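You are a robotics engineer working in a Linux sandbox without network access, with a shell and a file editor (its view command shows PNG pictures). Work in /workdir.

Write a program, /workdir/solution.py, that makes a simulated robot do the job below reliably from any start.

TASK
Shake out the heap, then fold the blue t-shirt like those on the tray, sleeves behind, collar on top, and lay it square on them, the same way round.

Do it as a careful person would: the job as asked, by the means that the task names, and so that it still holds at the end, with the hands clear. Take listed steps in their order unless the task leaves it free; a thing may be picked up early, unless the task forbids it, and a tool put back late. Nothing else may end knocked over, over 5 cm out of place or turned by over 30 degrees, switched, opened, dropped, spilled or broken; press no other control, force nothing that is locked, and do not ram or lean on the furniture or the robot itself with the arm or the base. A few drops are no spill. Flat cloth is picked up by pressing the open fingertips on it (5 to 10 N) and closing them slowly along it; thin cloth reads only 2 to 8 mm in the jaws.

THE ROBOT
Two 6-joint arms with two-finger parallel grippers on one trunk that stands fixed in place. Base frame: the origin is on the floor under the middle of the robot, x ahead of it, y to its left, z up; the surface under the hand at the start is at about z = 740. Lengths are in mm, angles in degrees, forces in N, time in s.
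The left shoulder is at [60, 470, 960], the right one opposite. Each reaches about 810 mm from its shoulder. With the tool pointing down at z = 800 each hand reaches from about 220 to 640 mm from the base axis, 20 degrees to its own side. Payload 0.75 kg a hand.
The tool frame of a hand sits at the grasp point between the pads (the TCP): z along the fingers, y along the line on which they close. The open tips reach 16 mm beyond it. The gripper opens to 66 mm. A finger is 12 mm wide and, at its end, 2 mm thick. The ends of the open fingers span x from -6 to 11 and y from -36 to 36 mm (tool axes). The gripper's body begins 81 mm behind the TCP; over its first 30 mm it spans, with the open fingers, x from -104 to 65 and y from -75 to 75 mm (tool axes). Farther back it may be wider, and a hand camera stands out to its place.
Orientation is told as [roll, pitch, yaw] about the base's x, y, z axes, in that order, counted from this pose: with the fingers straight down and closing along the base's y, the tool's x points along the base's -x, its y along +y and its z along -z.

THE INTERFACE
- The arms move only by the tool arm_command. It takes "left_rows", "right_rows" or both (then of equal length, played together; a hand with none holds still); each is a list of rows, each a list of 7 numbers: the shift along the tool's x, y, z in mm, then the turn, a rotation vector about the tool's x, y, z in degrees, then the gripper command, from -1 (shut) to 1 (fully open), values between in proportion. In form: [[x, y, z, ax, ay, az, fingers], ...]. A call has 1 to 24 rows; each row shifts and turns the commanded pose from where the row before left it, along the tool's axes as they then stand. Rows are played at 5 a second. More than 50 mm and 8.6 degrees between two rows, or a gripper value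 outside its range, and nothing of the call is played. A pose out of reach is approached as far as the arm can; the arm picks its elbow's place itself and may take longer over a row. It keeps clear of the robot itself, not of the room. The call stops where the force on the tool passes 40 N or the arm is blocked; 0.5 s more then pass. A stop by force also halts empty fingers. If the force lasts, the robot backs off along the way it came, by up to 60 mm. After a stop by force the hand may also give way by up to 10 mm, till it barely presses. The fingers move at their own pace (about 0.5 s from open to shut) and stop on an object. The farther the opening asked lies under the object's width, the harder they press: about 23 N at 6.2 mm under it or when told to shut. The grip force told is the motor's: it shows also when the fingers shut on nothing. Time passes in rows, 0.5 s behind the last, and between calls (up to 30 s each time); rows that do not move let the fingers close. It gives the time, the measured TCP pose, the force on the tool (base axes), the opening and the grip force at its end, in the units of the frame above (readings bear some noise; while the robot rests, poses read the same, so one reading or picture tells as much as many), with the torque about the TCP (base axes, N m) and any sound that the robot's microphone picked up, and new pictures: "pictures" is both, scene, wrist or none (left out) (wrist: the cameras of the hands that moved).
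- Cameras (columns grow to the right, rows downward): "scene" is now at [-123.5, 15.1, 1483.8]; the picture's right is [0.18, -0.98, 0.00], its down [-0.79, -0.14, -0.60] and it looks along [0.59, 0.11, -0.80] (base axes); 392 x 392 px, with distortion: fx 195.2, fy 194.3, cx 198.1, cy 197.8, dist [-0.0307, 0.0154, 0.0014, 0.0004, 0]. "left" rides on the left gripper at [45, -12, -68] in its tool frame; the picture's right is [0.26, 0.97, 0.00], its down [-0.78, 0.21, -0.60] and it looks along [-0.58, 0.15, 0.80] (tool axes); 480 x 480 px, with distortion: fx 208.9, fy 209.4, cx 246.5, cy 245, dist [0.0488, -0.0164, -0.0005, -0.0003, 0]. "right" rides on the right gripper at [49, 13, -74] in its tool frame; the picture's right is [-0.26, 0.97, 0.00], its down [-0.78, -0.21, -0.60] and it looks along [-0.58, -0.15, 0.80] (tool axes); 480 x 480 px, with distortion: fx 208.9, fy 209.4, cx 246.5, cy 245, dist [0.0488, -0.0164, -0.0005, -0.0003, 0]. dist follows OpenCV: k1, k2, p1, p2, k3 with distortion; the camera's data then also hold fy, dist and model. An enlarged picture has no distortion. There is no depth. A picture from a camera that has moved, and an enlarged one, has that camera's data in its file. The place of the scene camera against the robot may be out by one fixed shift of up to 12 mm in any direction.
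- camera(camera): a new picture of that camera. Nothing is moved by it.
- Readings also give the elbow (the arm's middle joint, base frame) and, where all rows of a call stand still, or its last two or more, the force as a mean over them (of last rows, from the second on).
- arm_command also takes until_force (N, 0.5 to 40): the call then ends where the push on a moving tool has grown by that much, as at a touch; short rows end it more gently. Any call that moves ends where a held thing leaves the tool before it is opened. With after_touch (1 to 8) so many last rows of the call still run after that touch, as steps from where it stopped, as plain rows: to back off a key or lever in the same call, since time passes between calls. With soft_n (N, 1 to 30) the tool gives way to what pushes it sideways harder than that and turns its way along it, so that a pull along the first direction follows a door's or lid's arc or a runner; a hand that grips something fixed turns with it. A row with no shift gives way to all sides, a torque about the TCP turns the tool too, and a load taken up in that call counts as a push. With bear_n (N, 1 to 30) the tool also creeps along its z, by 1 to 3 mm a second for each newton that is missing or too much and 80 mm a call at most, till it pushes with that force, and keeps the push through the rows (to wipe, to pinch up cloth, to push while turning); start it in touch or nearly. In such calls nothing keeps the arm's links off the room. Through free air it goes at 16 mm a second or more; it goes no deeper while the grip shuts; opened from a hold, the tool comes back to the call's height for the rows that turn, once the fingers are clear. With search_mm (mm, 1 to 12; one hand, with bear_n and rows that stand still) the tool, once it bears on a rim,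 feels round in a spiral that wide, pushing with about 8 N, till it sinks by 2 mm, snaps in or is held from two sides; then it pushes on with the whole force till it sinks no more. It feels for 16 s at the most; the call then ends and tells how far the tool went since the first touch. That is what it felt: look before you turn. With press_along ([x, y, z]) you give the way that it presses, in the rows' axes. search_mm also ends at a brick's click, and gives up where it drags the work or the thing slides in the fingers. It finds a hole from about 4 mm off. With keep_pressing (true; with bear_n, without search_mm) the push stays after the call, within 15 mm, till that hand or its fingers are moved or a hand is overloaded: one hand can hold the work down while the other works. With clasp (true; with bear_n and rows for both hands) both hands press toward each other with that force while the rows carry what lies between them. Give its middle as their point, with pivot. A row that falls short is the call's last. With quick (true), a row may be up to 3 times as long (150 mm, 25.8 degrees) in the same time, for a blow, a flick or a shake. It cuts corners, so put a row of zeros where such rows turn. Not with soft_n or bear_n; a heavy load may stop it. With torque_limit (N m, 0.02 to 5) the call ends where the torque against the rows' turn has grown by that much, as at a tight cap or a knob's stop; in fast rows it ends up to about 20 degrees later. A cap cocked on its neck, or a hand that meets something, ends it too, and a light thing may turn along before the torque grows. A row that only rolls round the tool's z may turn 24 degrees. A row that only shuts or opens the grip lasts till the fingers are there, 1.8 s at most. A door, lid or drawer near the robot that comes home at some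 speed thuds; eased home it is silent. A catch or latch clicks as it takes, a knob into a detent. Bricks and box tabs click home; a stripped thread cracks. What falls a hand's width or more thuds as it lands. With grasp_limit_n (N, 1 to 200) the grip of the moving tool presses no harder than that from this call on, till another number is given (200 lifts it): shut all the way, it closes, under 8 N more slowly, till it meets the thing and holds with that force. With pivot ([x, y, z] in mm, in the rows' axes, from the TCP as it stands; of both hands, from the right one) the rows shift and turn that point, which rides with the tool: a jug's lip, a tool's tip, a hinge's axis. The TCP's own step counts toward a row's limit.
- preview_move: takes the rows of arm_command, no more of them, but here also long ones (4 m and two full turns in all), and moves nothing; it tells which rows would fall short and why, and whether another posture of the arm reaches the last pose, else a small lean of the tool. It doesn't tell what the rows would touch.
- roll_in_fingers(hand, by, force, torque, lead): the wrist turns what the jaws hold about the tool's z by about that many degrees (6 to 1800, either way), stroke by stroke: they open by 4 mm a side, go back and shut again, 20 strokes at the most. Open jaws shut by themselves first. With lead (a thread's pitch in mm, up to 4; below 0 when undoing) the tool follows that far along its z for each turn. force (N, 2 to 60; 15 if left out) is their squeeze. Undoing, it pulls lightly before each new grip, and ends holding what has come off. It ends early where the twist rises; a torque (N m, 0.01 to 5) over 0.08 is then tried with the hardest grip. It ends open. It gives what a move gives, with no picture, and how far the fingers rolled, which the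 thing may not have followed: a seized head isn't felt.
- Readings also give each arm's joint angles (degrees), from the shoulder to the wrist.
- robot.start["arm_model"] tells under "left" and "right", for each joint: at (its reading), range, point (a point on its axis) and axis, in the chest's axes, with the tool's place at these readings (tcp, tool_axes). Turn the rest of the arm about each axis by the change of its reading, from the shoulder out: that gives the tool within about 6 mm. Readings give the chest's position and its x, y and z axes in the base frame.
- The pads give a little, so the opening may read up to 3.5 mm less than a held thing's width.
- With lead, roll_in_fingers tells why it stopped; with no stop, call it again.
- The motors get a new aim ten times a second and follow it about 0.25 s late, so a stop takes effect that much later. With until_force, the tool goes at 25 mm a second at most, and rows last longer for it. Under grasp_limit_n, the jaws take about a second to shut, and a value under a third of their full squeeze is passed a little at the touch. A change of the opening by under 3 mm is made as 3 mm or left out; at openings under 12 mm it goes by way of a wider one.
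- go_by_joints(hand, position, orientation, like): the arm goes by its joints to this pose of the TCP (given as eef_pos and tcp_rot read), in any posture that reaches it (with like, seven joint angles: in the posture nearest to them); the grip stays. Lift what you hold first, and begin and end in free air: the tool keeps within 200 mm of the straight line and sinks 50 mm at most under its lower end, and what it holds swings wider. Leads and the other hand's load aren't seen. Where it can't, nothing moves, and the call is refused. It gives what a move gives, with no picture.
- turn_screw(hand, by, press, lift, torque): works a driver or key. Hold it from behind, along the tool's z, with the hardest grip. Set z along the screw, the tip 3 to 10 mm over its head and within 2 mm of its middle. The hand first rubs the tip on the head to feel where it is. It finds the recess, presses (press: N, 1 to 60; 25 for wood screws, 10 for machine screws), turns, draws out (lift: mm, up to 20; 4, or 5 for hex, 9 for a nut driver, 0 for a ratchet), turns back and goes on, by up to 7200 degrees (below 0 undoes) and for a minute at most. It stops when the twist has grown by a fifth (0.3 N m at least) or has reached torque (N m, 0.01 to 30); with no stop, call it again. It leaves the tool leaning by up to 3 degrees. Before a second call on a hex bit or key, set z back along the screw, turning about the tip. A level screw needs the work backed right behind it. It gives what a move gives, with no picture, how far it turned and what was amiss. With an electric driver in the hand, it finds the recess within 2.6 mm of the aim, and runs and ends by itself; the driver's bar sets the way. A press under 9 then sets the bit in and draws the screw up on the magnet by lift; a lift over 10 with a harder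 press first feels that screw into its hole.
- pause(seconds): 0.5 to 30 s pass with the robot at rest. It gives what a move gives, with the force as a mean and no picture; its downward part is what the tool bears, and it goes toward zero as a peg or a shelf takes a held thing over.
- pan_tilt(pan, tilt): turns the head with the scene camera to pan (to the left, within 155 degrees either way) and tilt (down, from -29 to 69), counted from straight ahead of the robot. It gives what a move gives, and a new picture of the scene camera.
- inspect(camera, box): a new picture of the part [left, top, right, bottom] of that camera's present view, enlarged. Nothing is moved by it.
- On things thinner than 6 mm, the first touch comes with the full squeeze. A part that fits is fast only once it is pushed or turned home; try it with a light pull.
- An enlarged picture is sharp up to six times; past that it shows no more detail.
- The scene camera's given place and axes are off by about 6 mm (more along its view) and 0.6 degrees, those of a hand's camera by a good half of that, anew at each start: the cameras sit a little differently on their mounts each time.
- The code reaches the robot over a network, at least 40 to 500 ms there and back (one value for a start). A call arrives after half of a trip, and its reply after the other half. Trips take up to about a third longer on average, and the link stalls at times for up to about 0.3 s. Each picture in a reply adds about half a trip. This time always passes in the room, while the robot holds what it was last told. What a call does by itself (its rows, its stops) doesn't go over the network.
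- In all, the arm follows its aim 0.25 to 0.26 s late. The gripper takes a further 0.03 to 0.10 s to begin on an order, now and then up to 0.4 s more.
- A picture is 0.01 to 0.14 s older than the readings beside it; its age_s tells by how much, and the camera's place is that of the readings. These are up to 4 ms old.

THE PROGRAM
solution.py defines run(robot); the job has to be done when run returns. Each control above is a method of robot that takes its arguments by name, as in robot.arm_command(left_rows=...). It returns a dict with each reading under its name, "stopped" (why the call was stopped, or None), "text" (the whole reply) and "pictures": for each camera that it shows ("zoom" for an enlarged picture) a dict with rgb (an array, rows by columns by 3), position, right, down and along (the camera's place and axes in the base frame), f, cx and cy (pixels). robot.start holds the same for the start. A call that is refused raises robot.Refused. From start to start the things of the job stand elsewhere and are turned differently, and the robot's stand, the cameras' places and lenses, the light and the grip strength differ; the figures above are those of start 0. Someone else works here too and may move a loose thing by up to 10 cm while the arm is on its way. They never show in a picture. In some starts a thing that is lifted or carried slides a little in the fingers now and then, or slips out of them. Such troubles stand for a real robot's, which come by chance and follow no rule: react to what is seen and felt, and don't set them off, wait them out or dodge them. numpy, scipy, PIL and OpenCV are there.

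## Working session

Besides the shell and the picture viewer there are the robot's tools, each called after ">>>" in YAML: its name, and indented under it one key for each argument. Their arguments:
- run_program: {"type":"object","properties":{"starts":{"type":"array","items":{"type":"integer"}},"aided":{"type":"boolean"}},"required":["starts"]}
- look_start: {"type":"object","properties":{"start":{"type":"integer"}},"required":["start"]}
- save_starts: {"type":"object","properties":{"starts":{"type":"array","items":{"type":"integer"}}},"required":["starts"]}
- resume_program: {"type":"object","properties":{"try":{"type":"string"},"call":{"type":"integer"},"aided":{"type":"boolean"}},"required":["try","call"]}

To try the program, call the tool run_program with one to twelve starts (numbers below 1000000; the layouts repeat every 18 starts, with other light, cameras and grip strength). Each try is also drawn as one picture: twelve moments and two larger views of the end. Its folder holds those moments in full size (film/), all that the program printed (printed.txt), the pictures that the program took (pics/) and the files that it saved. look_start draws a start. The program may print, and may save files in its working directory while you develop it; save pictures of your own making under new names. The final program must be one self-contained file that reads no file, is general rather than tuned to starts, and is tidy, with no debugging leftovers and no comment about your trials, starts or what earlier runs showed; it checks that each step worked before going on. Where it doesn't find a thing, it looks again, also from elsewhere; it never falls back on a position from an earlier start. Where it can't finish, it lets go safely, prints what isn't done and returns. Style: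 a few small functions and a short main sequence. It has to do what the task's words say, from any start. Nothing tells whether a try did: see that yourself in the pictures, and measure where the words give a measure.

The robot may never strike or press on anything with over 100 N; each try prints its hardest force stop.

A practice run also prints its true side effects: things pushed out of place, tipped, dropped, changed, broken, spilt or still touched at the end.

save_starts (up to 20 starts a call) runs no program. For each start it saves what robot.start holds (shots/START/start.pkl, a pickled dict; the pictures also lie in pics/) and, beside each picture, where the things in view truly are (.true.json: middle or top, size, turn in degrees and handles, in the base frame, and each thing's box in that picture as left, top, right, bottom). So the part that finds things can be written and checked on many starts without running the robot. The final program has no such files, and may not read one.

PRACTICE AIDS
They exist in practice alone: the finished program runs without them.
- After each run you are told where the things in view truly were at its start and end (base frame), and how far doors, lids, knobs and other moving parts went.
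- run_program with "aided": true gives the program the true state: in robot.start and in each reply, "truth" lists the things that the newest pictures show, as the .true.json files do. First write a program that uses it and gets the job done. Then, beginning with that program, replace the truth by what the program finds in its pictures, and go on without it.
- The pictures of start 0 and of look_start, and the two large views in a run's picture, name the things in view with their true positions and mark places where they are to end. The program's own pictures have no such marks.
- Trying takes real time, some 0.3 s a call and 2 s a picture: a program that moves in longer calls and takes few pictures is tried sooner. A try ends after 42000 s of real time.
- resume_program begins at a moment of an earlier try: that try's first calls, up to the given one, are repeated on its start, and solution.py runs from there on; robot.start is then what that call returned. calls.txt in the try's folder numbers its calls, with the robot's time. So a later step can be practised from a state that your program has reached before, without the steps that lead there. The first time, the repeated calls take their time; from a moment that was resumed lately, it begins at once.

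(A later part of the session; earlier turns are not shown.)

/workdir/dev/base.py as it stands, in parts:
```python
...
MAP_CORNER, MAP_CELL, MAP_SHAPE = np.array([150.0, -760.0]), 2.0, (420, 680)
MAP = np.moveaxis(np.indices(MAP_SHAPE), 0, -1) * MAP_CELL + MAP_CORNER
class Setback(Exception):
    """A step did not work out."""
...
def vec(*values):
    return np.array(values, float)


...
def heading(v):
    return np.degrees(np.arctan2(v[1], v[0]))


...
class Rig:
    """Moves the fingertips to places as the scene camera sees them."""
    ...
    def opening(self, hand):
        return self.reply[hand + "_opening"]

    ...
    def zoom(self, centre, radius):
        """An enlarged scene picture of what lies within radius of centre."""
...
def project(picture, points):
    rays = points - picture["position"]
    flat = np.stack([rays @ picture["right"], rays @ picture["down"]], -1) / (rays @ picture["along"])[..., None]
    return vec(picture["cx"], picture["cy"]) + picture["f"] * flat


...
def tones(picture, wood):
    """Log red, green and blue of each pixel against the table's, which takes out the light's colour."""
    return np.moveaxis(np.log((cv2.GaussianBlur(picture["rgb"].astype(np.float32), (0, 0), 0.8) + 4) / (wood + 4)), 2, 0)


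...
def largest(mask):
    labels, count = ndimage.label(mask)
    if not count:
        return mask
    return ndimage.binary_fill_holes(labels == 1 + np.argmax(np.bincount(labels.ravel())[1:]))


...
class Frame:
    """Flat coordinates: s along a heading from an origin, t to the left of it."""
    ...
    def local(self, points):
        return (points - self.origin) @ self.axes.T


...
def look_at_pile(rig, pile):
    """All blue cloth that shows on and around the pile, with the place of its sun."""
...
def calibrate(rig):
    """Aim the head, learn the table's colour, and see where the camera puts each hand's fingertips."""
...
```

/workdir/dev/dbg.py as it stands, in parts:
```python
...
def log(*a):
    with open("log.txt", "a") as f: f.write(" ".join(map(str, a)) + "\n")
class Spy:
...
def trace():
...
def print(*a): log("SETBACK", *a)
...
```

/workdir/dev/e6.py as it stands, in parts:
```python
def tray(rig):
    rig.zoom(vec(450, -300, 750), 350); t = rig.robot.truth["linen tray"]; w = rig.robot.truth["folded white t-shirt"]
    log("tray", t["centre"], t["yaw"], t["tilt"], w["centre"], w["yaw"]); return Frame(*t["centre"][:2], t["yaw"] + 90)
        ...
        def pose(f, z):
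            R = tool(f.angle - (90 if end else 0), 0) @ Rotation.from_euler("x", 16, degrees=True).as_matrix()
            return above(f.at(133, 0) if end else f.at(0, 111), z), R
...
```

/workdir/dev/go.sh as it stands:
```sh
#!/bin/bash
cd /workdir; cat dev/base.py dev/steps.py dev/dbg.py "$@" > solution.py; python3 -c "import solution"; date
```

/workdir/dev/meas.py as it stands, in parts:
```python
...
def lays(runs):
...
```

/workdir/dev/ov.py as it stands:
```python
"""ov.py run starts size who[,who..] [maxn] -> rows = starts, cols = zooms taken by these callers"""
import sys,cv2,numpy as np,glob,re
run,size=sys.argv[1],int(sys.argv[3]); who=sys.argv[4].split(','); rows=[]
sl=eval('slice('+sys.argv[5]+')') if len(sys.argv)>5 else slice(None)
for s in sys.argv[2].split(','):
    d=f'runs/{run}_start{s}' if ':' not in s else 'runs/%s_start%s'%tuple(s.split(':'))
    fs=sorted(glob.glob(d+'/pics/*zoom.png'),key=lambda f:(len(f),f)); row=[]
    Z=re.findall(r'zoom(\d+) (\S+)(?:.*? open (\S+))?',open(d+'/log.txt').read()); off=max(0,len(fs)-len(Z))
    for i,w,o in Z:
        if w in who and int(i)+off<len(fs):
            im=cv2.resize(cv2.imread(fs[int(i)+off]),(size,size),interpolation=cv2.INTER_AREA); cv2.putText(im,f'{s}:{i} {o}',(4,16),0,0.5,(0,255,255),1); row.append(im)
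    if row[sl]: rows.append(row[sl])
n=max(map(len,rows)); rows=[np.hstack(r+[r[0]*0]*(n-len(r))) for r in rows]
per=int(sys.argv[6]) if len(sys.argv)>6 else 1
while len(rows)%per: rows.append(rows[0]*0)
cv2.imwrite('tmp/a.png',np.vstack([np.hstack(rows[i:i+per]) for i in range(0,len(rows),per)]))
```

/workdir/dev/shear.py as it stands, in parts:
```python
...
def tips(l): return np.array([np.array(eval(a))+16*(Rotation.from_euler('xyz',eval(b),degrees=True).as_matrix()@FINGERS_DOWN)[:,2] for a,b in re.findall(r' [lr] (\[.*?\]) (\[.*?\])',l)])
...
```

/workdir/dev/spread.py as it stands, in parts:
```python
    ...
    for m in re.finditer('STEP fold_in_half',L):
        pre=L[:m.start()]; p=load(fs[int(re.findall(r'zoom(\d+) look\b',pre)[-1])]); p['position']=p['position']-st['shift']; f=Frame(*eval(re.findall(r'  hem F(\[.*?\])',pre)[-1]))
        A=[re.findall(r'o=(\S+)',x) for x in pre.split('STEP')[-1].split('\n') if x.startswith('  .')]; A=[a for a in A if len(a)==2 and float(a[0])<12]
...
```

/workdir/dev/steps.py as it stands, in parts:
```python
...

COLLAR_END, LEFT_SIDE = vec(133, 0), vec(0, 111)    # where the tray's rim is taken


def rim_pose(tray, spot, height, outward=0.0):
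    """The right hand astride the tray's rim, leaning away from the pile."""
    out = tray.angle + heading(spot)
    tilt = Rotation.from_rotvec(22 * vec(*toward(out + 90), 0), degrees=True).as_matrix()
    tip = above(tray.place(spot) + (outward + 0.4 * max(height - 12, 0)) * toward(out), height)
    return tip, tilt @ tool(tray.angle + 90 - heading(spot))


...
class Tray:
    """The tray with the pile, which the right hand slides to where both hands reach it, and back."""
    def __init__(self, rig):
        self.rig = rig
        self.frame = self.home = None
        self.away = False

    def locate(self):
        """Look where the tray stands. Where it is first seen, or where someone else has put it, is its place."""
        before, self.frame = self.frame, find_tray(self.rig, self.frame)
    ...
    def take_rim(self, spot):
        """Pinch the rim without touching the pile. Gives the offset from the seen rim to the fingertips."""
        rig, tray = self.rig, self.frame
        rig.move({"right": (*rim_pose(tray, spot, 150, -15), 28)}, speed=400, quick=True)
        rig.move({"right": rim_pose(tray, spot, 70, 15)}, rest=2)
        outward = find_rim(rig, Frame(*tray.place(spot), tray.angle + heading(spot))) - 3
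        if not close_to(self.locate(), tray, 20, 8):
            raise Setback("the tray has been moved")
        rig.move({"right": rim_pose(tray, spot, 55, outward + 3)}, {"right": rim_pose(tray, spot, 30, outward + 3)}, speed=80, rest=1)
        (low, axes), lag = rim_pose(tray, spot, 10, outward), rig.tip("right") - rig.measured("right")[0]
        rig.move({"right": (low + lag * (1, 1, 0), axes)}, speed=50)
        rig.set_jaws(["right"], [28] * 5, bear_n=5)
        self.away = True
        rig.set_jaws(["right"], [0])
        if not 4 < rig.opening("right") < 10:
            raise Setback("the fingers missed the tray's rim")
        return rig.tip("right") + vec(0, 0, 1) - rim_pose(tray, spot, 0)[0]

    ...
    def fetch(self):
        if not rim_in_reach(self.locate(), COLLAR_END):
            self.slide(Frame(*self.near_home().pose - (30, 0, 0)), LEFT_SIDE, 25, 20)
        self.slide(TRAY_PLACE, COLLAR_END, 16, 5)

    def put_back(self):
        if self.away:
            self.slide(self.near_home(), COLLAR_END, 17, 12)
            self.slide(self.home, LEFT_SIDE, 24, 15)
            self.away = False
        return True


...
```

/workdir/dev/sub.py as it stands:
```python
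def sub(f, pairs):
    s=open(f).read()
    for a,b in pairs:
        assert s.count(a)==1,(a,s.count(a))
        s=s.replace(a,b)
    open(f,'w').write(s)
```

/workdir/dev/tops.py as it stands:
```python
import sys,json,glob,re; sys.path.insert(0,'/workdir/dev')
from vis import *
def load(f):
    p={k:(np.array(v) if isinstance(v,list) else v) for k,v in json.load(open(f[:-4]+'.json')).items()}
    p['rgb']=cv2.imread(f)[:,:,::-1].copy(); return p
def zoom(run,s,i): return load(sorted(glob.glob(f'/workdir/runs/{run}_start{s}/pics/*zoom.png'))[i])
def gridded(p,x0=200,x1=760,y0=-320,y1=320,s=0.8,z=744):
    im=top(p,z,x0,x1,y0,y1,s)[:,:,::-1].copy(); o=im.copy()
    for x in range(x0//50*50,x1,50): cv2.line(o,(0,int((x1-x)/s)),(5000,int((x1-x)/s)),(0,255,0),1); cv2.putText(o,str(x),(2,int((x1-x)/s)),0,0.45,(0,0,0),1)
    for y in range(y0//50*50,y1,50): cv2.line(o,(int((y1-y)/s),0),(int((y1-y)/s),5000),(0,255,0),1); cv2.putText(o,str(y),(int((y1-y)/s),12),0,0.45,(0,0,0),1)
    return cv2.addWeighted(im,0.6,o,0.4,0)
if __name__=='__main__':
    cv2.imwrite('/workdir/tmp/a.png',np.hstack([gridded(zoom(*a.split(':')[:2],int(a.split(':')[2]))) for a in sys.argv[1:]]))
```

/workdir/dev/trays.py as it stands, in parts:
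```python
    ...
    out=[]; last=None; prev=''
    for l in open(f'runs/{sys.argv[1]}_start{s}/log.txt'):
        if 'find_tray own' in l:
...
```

View /workdir/tmp/a.png

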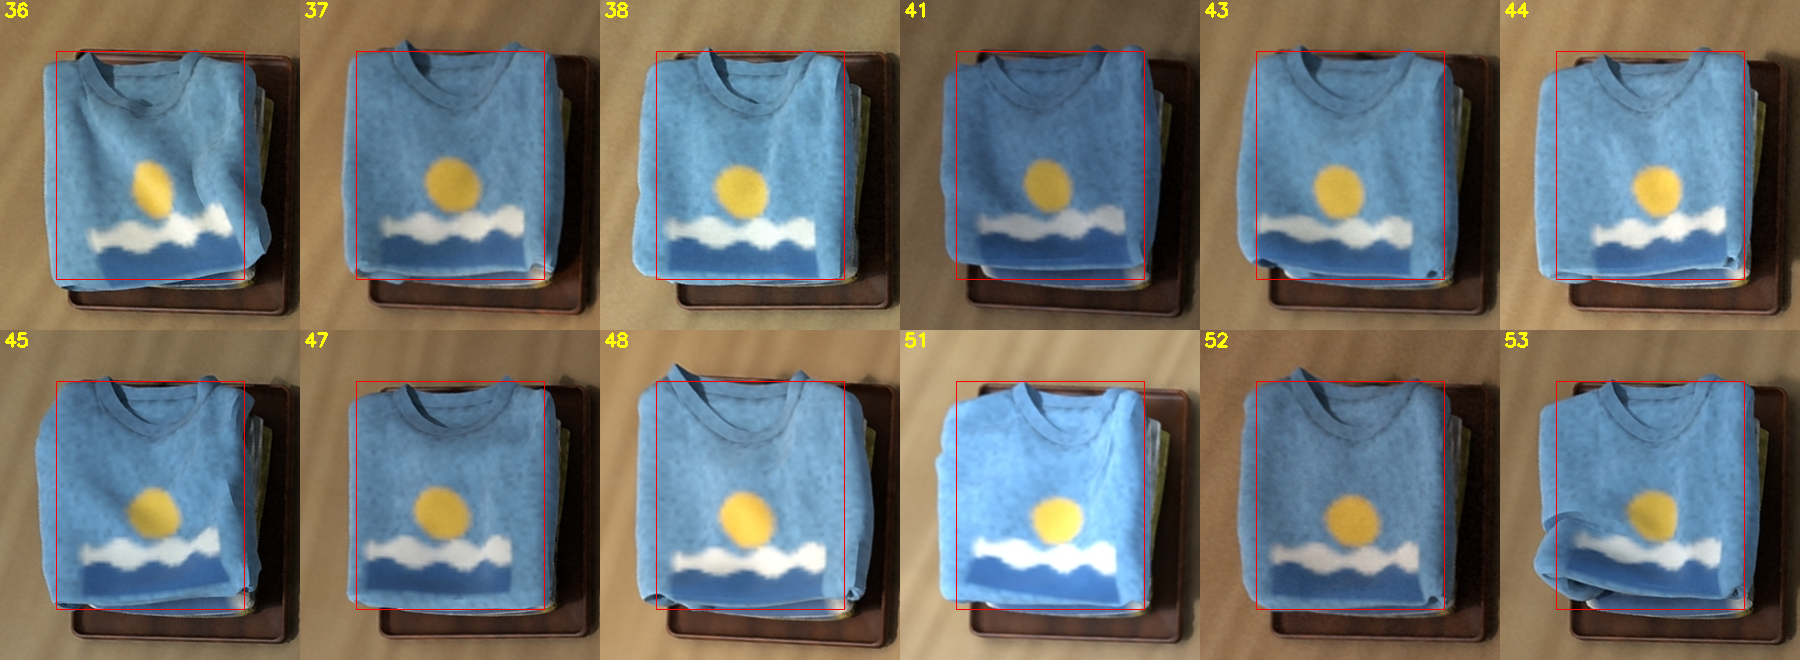

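```bash
cd /workdir && python3 - <<'EOF'
import sys; sys.path.insert(0,'dev')
from sub import sub
sub('dev/steps.py',[
('''        self.away = False

    def locate''','''        self.away = False
        self.inset = 4.0

    def locate'''),
('heading(spot))) - 3\n','heading(spot))) - self.inset\n'),
('''< 10:
            raise Setback("the fingers missed''','''< 10:
            self.inset = np.clip(self.inset + (3 if rig.opening("right") < 1 else -3), 0, 9)
            raise Setback("the fingers missed'''),
('vec(0, 0, 1) - rim_pose(tray, spot, 0)[0]','vec(0, 0, RELIEF) - rim_pose(tray, spot, 0)[0]'),
('''    # where the tray's rim is taken
''','''    # where the tray's rim is taken
RELIEF = 8.0                                        # the hand aims this much higher, so that the tray turns easily
''')])
EOF
cat > dev/e20.py <<'EOF'
def run(robot):
    global RELIEF
    rig = Rig(Spy(robot)); trace(); calibrate(rig); tray = Tray(rig); tray.locate()
    for RELIEF in (12, 6):
        log("RELIEF", RELIEF)
        try: tray.fetch(); tray.put_back()
        except Setback as e: log("SETBACK", e)
EOF
cat > dev/tr.py <<'EOF'
import sys,re,glob
for d in sorted(glob.glob(f'runs/{sys.argv[1]}_start*'),key=lambda d:(len(d),d)):
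    print('\n'+d.split('start')[1],end=': '); o=66; n=0
    for l in open(d+'/log.txt'):
        if l.startswith('  .'):
            o=float(l.split('o=')[-1]) if ' l [' not in l else 66; m=re.findall(r'\[(.*?)\]',l); z=float(m[0].split(',')[2]); fz=float(m[2].split(',')[2])
        elif 'find_rim' in l: print('|',end=' ')
        elif 'find_tray' in l and o<15.3 and len(sys.argv)>2: print('%s o%.0f z%.0f F%.0f;'%(l.split(',')[-1].strip(' ]\n'),o,z-700,fz),end=' ')
        elif 'find_tray' in l and o<15.3: print('%.0f'%o,end=' ')
        elif l.startswith(('RELIEF','SETBACK')): print('['+l.strip()[-22:]+']',end=' ')
EOF
dev/go.sh dev/e20.py
cat > dev/notch.py <<'EOF'
import sys; sys.path.insert(0,'/workdir/dev')
from meas import *
out=[]
for name,pile,rigs in lays(sys.argv[1]):
    for k,rig in enumerate(rigs[:-1] if int(name[:3])>=29 else rigs):
        try: sh=look_at_pile(rig,pile)
        except Setback: continue
        p=rig.zoom(); rim=pile.local(sh.rim); side=rim[(rim[:,1]>60)&(rim[:,0]>-85)&(rim[:,0]<75)]
        H=cv2.convexHull(rim[rim[:,1]>60].astype(np.float32)); notch=max(cv2.pointPolygonTest(H,tuple(map(float,q)),True) for q in side)
        red,green,blue=tones(p,rig.wood); px=project(p,np.dstack([MAP,np.full(MAP_SHAPE,805.)])).astype(np.float32)
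        R_,G,B=(cv2.remap(c.astype(np.float32),px[...,0],px[...,1],cv2.INTER_LINEAR) for c in (red,green,blue))
        sun=largest((B-R_<-0.35+0.45)&(R_>-0.2)&(np.linalg.norm(MAP-sh.sun,axis=-1)<45)); ev=np.sqrt(np.linalg.eigvalsh(np.cov(np.argwhere(sun).T*2.)))*4
        loc=pile.local(MAP); rel=loc-pile.local(sh.sun); reg=(sh.depths>12)&(loc[...,1]>-15)&(rel[...,0]<65)&(np.linalg.norm(rel,axis=-1)>40)&(rel[...,0]>-10)
        g=ndimage.gaussian_gradient_magnitude(G,2)/2
        out.append((name[1:]+'@'+str(k),notch,ev[0],np.percentile(g[reg],97)*1000,np.ptp(np.percentile(ndimage.gaussian_filter(G,2)[reg],[3,97]))*100))
for i,n,sg in ((1,'notch',-1),(2,'sun',1),(3,'grad',-1),(4,'range',-1)):
    o=sorted(out,key=lambda r:sg*r[i]); print(n,len(o),'median %.0f'%o[len(o)//2][i],*['%s=%.0f'%(r[0],r[i]) for r in o[:16]])
EOF
python3 dev/notch.py 026,027,028,029
```

```text
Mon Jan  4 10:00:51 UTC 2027Traceback (most recent call last):
  File "/workdir/dev/notch.py", line 12, in <module>
    sun=largest((B-R_<-0.35+0.45)&(R_>-0.2)&(np.linalg.norm(MAP-sh.sun,axis=-1)<45)); ev=np.sqrt(np.linalg.eigvalsh(np.cov(np.argwhere(sun).T*2.)))*4
                                                            ~~~^~~~~~~
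TypeError: unsupported operand type(s) for -: 'float' and 'NoneType'
```

>>> run_program:
  starts: [44,26,16,32,28]
  aided: true

```text
start 44: the program ran to its end; ended at 191 s after 168 calls; force stops 0; side effects: tee tray was pushed out of place; picture: runs/030_start44/film.png
truly, at the start (base frame, mm): blue t-shirt middle [412.0, 107.0, 774.0], its own corners (two of the hem, then the upper outer ends) [[345.0, 62.0, 741.0], [403.0, 106.0, 741.0], [501.0, 42.0, 741.0], [327.0, 148.0, 741.0]], the middle of its top edge [500.0, 128.0, 748.0], 20% lying open
truly, at the end (base frame, mm): blue t-shirt middle [412.0, 107.0, 774.0], its own corners (two of the hem, then the upper outer ends) [[345.0, 62.0, 741.0], [403.0, 106.0, 741.0], [501.0, 42.0, 741.0], [327.0, 148.0, 741.0]], the middle of its top edge [500.0, 128.0, 748.0], 20% lying open; folded white t-shirt middle [483.0, -193.0, 776.0], turned -172.0 degrees; folded yellow t-shirt middle [489.0, -202.0, 755.0], turned -175.0 degrees

start 26: the program ran to its end; ended at 155 s after 149 calls; force stops 0; side effects: none; picture: runs/030_start26/film.png
truly, at the start (base frame, mm): blue t-shirt middle [412.0, 107.0, 774.0], its own corners (two of the hem, then the upper outer ends) [[345.0, 62.0, 741.0], [403.0, 106.0, 741.0], [501.0, 42.0, 741.0], [327.0, 148.0, 741.0]], the middle of its top edge [500.0, 128.0, 748.0], 20% lying open; folded white t-shirt middle [360.0, -421.0, 776.0], turned -86.0 degrees; folded yellow t-shirt middle [370.0, -419.0, 755.0], turned -89.0 degrees; linen tray middle [365.0, -416.0, 746.0], turned -88.0 degrees
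truly, at the end (base frame, mm): blue t-shirt middle [412.0, 107.0, 774.0], its own corners (two of the hem, then the upper outer ends) [[345.0, 62.0, 741.0], [403.0, 106.0, 741.0], [501.0, 42.0, 741.0], [327.0, 148.0, 741.0]], the middle of its top edge [500.0, 128.0, 748.0], 20% lying open; folded white t-shirt middle [361.0, -421.0, 776.0], turned -86.0 degrees; folded yellow t-shirt middle [370.0, -419.0, 755.0], turned -89.0 degrees; linen tray middle [365.0, -415.0, 746.0], turned -87.0 degrees

start 16: the program ran to its end; ended at 88 s after 78 calls; force stops 0; side effects: none; picture: runs/030_start16/film.png
truly, at the start (base frame, mm): blue t-shirt middle [446.0, 97.0, 774.0], its own corners (two of the hem, then the upper outer ends) [[367.0, 106.0, 741.0], [439.0, 102.0, 741.0], [473.0, -10.0, 741.0], [409.0, 183.0, 741.0]], the middle of its top edge [527.0, 56.0, 748.0], 20% lying open
truly, at the end (base frame, mm): blue t-shirt middle [446.0, 97.0, 774.0], its own corners (two of the hem, then the upper outer ends) [[367.0, 106.0, 741.0], [439.0, 102.0, 741.0], [473.0, -10.0, 741.0], [409.0, 183.0, 741.0]], the middle of its top edge [527.0, 56.0, 748.0], 20% lying open; folded white t-shirt middle [435.0, -366.0, 776.0], turned -69.0 degrees; folded yellow t-shirt middle [443.0, -359.0, 755.0], turned -72.0 degrees; linen tray middle [437.0, -361.0, 746.0], turned -70.0 degrees

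start 32: the program ran to its end; ended at 80 s after 78 calls; force stops 0; side effects: none; picture: runs/030_start32/film.png
truly, at the start (base frame, mm): blue t-shirt middle [406.0, 88.0, 774.0], its own corners (two of the hem, then the upper outer ends) [[326.0, 77.0, 741.0], [397.0, 91.0, 741.0], [458.0, -8.0, 741.0], [348.0, 162.0, 741.0]], the middle of its top edge [494.0, 69.0, 748.0], 20% lying open; folded white t-shirt middle [355.0, -390.0, 776.0], turned -73.0 degrees; folded yellow t-shirt middle [364.0, -377.0, 755.0], turned -75.0 degrees; linen tray middle [358.0, -384.0, 746.0], turned -74.0 degrees
truly, at the end (base frame, mm): blue t-shirt middle [406.0, 88.0, 774.0], its own corners (two of the hem, then the upper outer ends) [[326.0, 77.0, 741.0], [397.0, 91.0, 741.0], [458.0, -8.0, 741.0], [348.0, 162.0, 741.0]], the middle of its top edge [494.0, 69.0, 748.0], 20% lying open; folded white t-shirt middle [350.0, -385.0, 776.0], turned -76.0 degrees; folded yellow t-shirt middle [360.0, -373.0, 755.0], turned -79.0 degrees; linen tray middle [354.0, -380.0, 746.0], turned -77.0 degrees

start 28: the program ran to its end; ended at 165 s after 163 calls; force stops 0; side effects: tee tray was pushed out of place; picture: runs/030_start28/film.png
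truly, at the start (base frame, mm): blue t-shirt middle [455.0, 83.0, 774.0], its own corners (two of the hem, then the upper outer ends) [[379.0, 60.0, 741.0], [447.0, 85.0, 741.0], [523.0, -3.0, 741.0], [386.0, 146.0, 741.0]], the middle of its top edge [546.0, 79.0, 748.0], 20% lying open
truly, at the end (base frame, mm): blue t-shirt middle [455.0, 83.0, 774.0], its own corners (two of the hem, then the upper outer ends) [[379.0, 60.0, 741.0], [447.0, 85.0, 741.0], [523.0, -3.0, 741.0], [386.0, 146.0, 741.0]], the middle of its top edge [546.0, 79.0, 748.0], 20% lying open
```

```bash
cd /workdir; python3 dev/tr.py 030 v
```

```text
16: [RELIEF 12] | -160.0) o6 z57 F-3; -71 o6 z57 F-3; -162.0) o6 z58 F-1; -73 o6 z58 F-1; | -79.0) o8 z61 F3; 9 o8 z61 F3; -56.0) o5 z62 F1; 33 o5 z62 F1; -58.0) o6 z61 F6; 31 o6 z61 F6; [RELIEF 6] | -153.0) o8 z57 F3; -64 o8 z57 F3; -161.0) o8 z57 F2; -72 o8 z57 F2; | -69.0) o6 z59 F5; 19 o6 z59 F5; 
26: [RELIEF 12] | [ now the measured one)] | [ now the measured one)] | -163.0) o6 z57 F-6; -73 o6 z57 F-6; | -106.0) o8 z64 F6; -16 o8 z64 F6; -99.0) o8 z65 F6; -9 o8 z65 F6; [ now the measured one)] | [ now the measured one)] | [ now the measured one)] [RELIEF 6] | -157.0) o7 z57 F0; -68 o7 z57 F0; -157.0) o8 z57 F-1; -68 o8 z57 F-1; -160.0) o8 z57 F-1; -71 o8 z57 F-1; | -112.0) o10 z62 F9; -23 o10 z62 F9; -101.0) o10 z63 F9; -11 o10 z63 F9; -100.0) o13 z64 F12; -11 o13 z64 F12; | -93.0) o6 z60 F3; -4 o6 z60 F3; -86.0) o6 z61 F5; 3 o6 z61 F5; 
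28: [RELIEF 12] | -95.0) o7 z57 F-5; -7 o7 z57 F-5; | -156.0) o6 z63 F2; -69 o6 z63 F2; -159.0) o6 z64 F-0; -72 o6 z64 F-0; | [ missed the tray's rim] | [ missed the tray's rim] | [ missed the tray's rim] | [ missed the tray's rim] | [ missed the tray's rim] [not be slid into place] [RELIEF 6] | [ missed the tray's rim] | [ missed the tray's rim] | [ missed the tray's rim] | [ missed the tray's rim] | [ missed the tray's rim] [not be slid into place] 
32: [RELIEF 12] | -158.0) o6 z60 F-2; -69 o6 z60 F-2; -162.0) o6 z60 F-3; -73 o6 z60 F-3; | -75.0) o6 z62 F-0; 13 o6 z62 F-0; [RELIEF 6] | -155.0) o6 z60 F1; -66 o6 z60 F1; -163.0) o6 z60 F0; -74 o6 z60 F0; -164.0) o6 z60 F-1; -75 o6 z60 F-1; | -81.0) o7 z62 F4; 7 o7 z62 F4; -76.0) o8 z63 F4; 12 o8 z63 F4; 
44: [RELIEF 12] | [ now the measured one)] | -163.0) o5 z58 F-4; -75 o5 z58 F-4; [ now the measured one)] | [ now the measured one)] | [ now the measured one)] | [ now the measured one)] | [ now the measured one)] | [ now the measured one)] [not be slid into place] [RELIEF 6] | [ now the measured one)] | [ now the measured one)] | [ now the measured one)] | [ now the measured one)] | [ missed the tray's rim] [not be slid into place] 
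```

```bash
cd /workdir && cat > dev/tl.py <<'EOF'
import sys; sys.path.insert(0,'/workdir/dev')
from shear import *
for s in sys.argv[2].split(','):
    print('\n==',s); T=None; n=0
    for l in open(f'runs/{sys.argv[1]}_start{s}/log.txt'):
        if l.startswith('  find_tray'): T=Frame(*eval(l.split('F')[1]))
        if l.startswith('  find_rim'):
            n+=1
            if n>int(sys.argv[3]): break
            print('\n',T.pose.astype(int).tolist(),'rim',l.split()[1],end=': ')
        elif l.startswith('  .') and ' l [' not in l and T:
            o=float(l.split('o=')[-1]); p=tips(l)[0]
            if p[2]<755 and (o<15 or 'bear' in l): print('b'*('bear' in l)+'s%.0f z%.0f F%s o%.1f;'%(T.local(p[:2])[0],p[2]-740,np.round(eval(re.search(r'F(\[.*?\])',l).group(1))).astype(int)[2],o),end=' ')
        elif '!!' in l: print(re.sub(r'.*stopped in |\(right hand\): the|; the comm.*','',l.strip())[:22],end='; ')
EOF
python3 dev/tl.py 030 28 7; python3 dev/tl.py 030 44,26 12; sed -i "s/elif 'find_tray' in l/elif l.startswith('  find_tray')/g" dev/tr.py; sed -i 's/        p=rig.zoom(); rim=/        if sh.sun is None: print("nosun",name,k); continue\n        p=rig.zoom(); rim=/' dev/notch.py; echo; python3 dev/notch.py 026,027,028,029; rm -f tmp/a.png; python3 dev/ov.py 030 28,44 250 take_rim,g 0,7
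```

```text
== 28

 [470, -452, -11] rim 10.0: bs2 z3 F12 o27.3; s2 z1 F10 o6.6; s-30 z2 F-5 o6.6; 
 [439, -459, -7] rim 2.0: bs131 z4 F9 o26.5; s132 z3 F8 o6.2; s59 z9 F2 o5.9; s119 z9 F0 o5.9; 
 [476, -199, -72] rim -7.0: 
 [478, -192, -71] rim -7.0: 
 [475, -196, -72] rim -8.0: 
 [476, -197, -73] rim -8.0: 
 [477, -197, -72] rim -8.0: 
== 44

 [368, -422, 2] rim -2.0: bs130 z6 F11 o26.3; s130 z5 F9 o6.4; row 9  held thing left; s153 z7 F-2 o0.0; 
 [400, -324, -28] rim -2.0: bs127 z4 F6 o26.9; s126 z3 F5 o6.2; s91 z3 F-4 o5.3; row 1  held thing left; s116 z9 F0 o0.0; 
 [478, -198, -75] rim 0.0: bs125 z2 F3 o27.7; s123 z2 F7 o6.4; row 4  held thing left; s152 z10 F0 o0.0; 
 [477, -204, -75] rim -2.0: bs125 z3 F3 o28.0; s123 z3 F7 o5.9; row 4  held thing left; s147 z11 F0 o0.0; 
 [477, -205, -76] rim 0.0: bs126 z2 F3 o27.7; s124 z2 F7 o6.2; row 4  held thing left; s150 z11 F1 o0.0; 
 [478, -206, -77] rim 0.0: bs125 z2 F2 o27.7; s123 z2 F8 o5.9; row 4  held thing left; s152 z10 F0 o0.0; 
 [476, -208, -77] rim 1.0: bs126 z2 F2 o28.0; s123 z2 F7 o5.9; row 4  held thing left; s149 z12 F-1 o0.0; 
 [477, -211, -78] rim -1.0: bs125 z2 F3 o27.7; s122 z3 F7 o6.2; row 6  held thing left; s120 z6 F0 o0.0; 
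 [481, -204, -80] rim 0.0: bs127 z2 F3 o27.4; s124 z2 F7 o6.2; row 7  held thing left; s124 z6 F1 o0.0; 
 [487, -199, -82] rim 1.0: bs129 z2 F5 o27.4; s127 z2 F7 o6.4; row 7  held thing left; s127 z6 F2 o0.0; 
 [492, -197, -83] rim 1.0: bs130 z2 F4 o28.0; s127 z2 F7 o6.2; row 7  held thing left; s128 z5 F0 o0.0; 
 [496, -192, -85] rim 2.0: bs131 z8 F12 o28.0; s125 z6 F9 o0.0; 
== 26

 [376, -427, 3] rim -8.0: bs120 z6 F10 o26.9; s119 z5 F6 o6.7; row 5  held thing left; s134 z11 F-2 o0.0; 
 [383, -393, -8] rim -11.0: bs115 z5 F9 o27.1; s115 z4 F5 o6.7; row 4  held thing left; s121 z6 F-1 o0.0; 
 [382, -350, -19] rim -10.0: bs117 z5 F8 o27.6; s116 z3 F6 o6.4; s95 z2 F-6 o5.8; 
 [472, -202, -73] rim -1.0: bs126 z2 F11 o27.8; s123 z1 F10 o6.7; s202 z9 F6 o7.6; s106 z10 F6 o8.5; row 2  held thing left; s117 z14 F1 o0.0; 
 [363, -408, -7] rim -10.0: bs118 z5 F10 o26.9; s117 z4 F7 o6.7; row 6  held thing left; s120 z11 F-1 o0.0; 
 [353, -402, -8] rim -9.0: bs119 z6 F8 o27.1; s118 z4 F6 o6.7; row 8  held thing left; s135 z12 F0 o0.0; 
 [364, -415, -3] rim -9.0: bs118 z6 F9 o26.7; s118 z4 F5 o6.7; s126 z2 F0 o6.9; s119 z2 F-1 o7.8; s114 z2 F-1 o8.1; 
 [473, -198, -71] rim -1.0: bs126 z2 F10 o27.6; s123 z0 F10 o6.7; s205 z7 F9 o9.9; s96 z8 F9 o10.1; s118 z9 F12 o13.1; 
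 [363, -398, -11] rim -10.0: bs121 z6 F10 o27.1; s120 z5 F10 o6.2; s130 z6 F3 o6.2; s125 z6 F5 o6.2; 
nosun 029:36 1
nosun 029:36 2
notch 114 median 4 28:23@0=24 29:43@1=22 29:43@2=22 26:7@0=22 28:26@0=22 29:43@0=18 28:19@0=18 28:35@1=18 28:26@1=18 28:23@1=18 28:35@0=17 26:13@0=16 29:47@1=16 28:28@1=16 29:38@0=16 28:28@0=15
sun 114 median 44 29:36@0=28 29:45@1=31 29:45@0=35 26:14@1=35 28:22@0=36 28:18@0=37 28:18@1=37 27:18@1=37 27:18@2=38 26:14@0=39 28:22@1=39 27:26@1=39 26:1@1=39 27:18@0=40 26:1@0=40 28:24@1=40
grad 114 median 13 29:36@0=58 28:16@1=47 28:26@0=35 28:22@1=30 28:22@0=30 29:45@1=28 26:4@0=28 28:22@2=26 28:19@1=26 28:16@2=26 28:0@2=24 28:0@1=24 28:19@2=23 29:45@0=23 26:1@0=23 29:53@1=22
range 114 median 23 29:36@0=73 28:22@0=62 28:22@1=60 28:16@1=59 28:26@0=52 28:22@2=51 26:1@0=49 26:1@1=47 29:45@1=46 28:35@0=42 28:0@1=40 29:41@1=39 29:41@0=37 28:0@0=37 28:16@0=37 28:0@2=37
```

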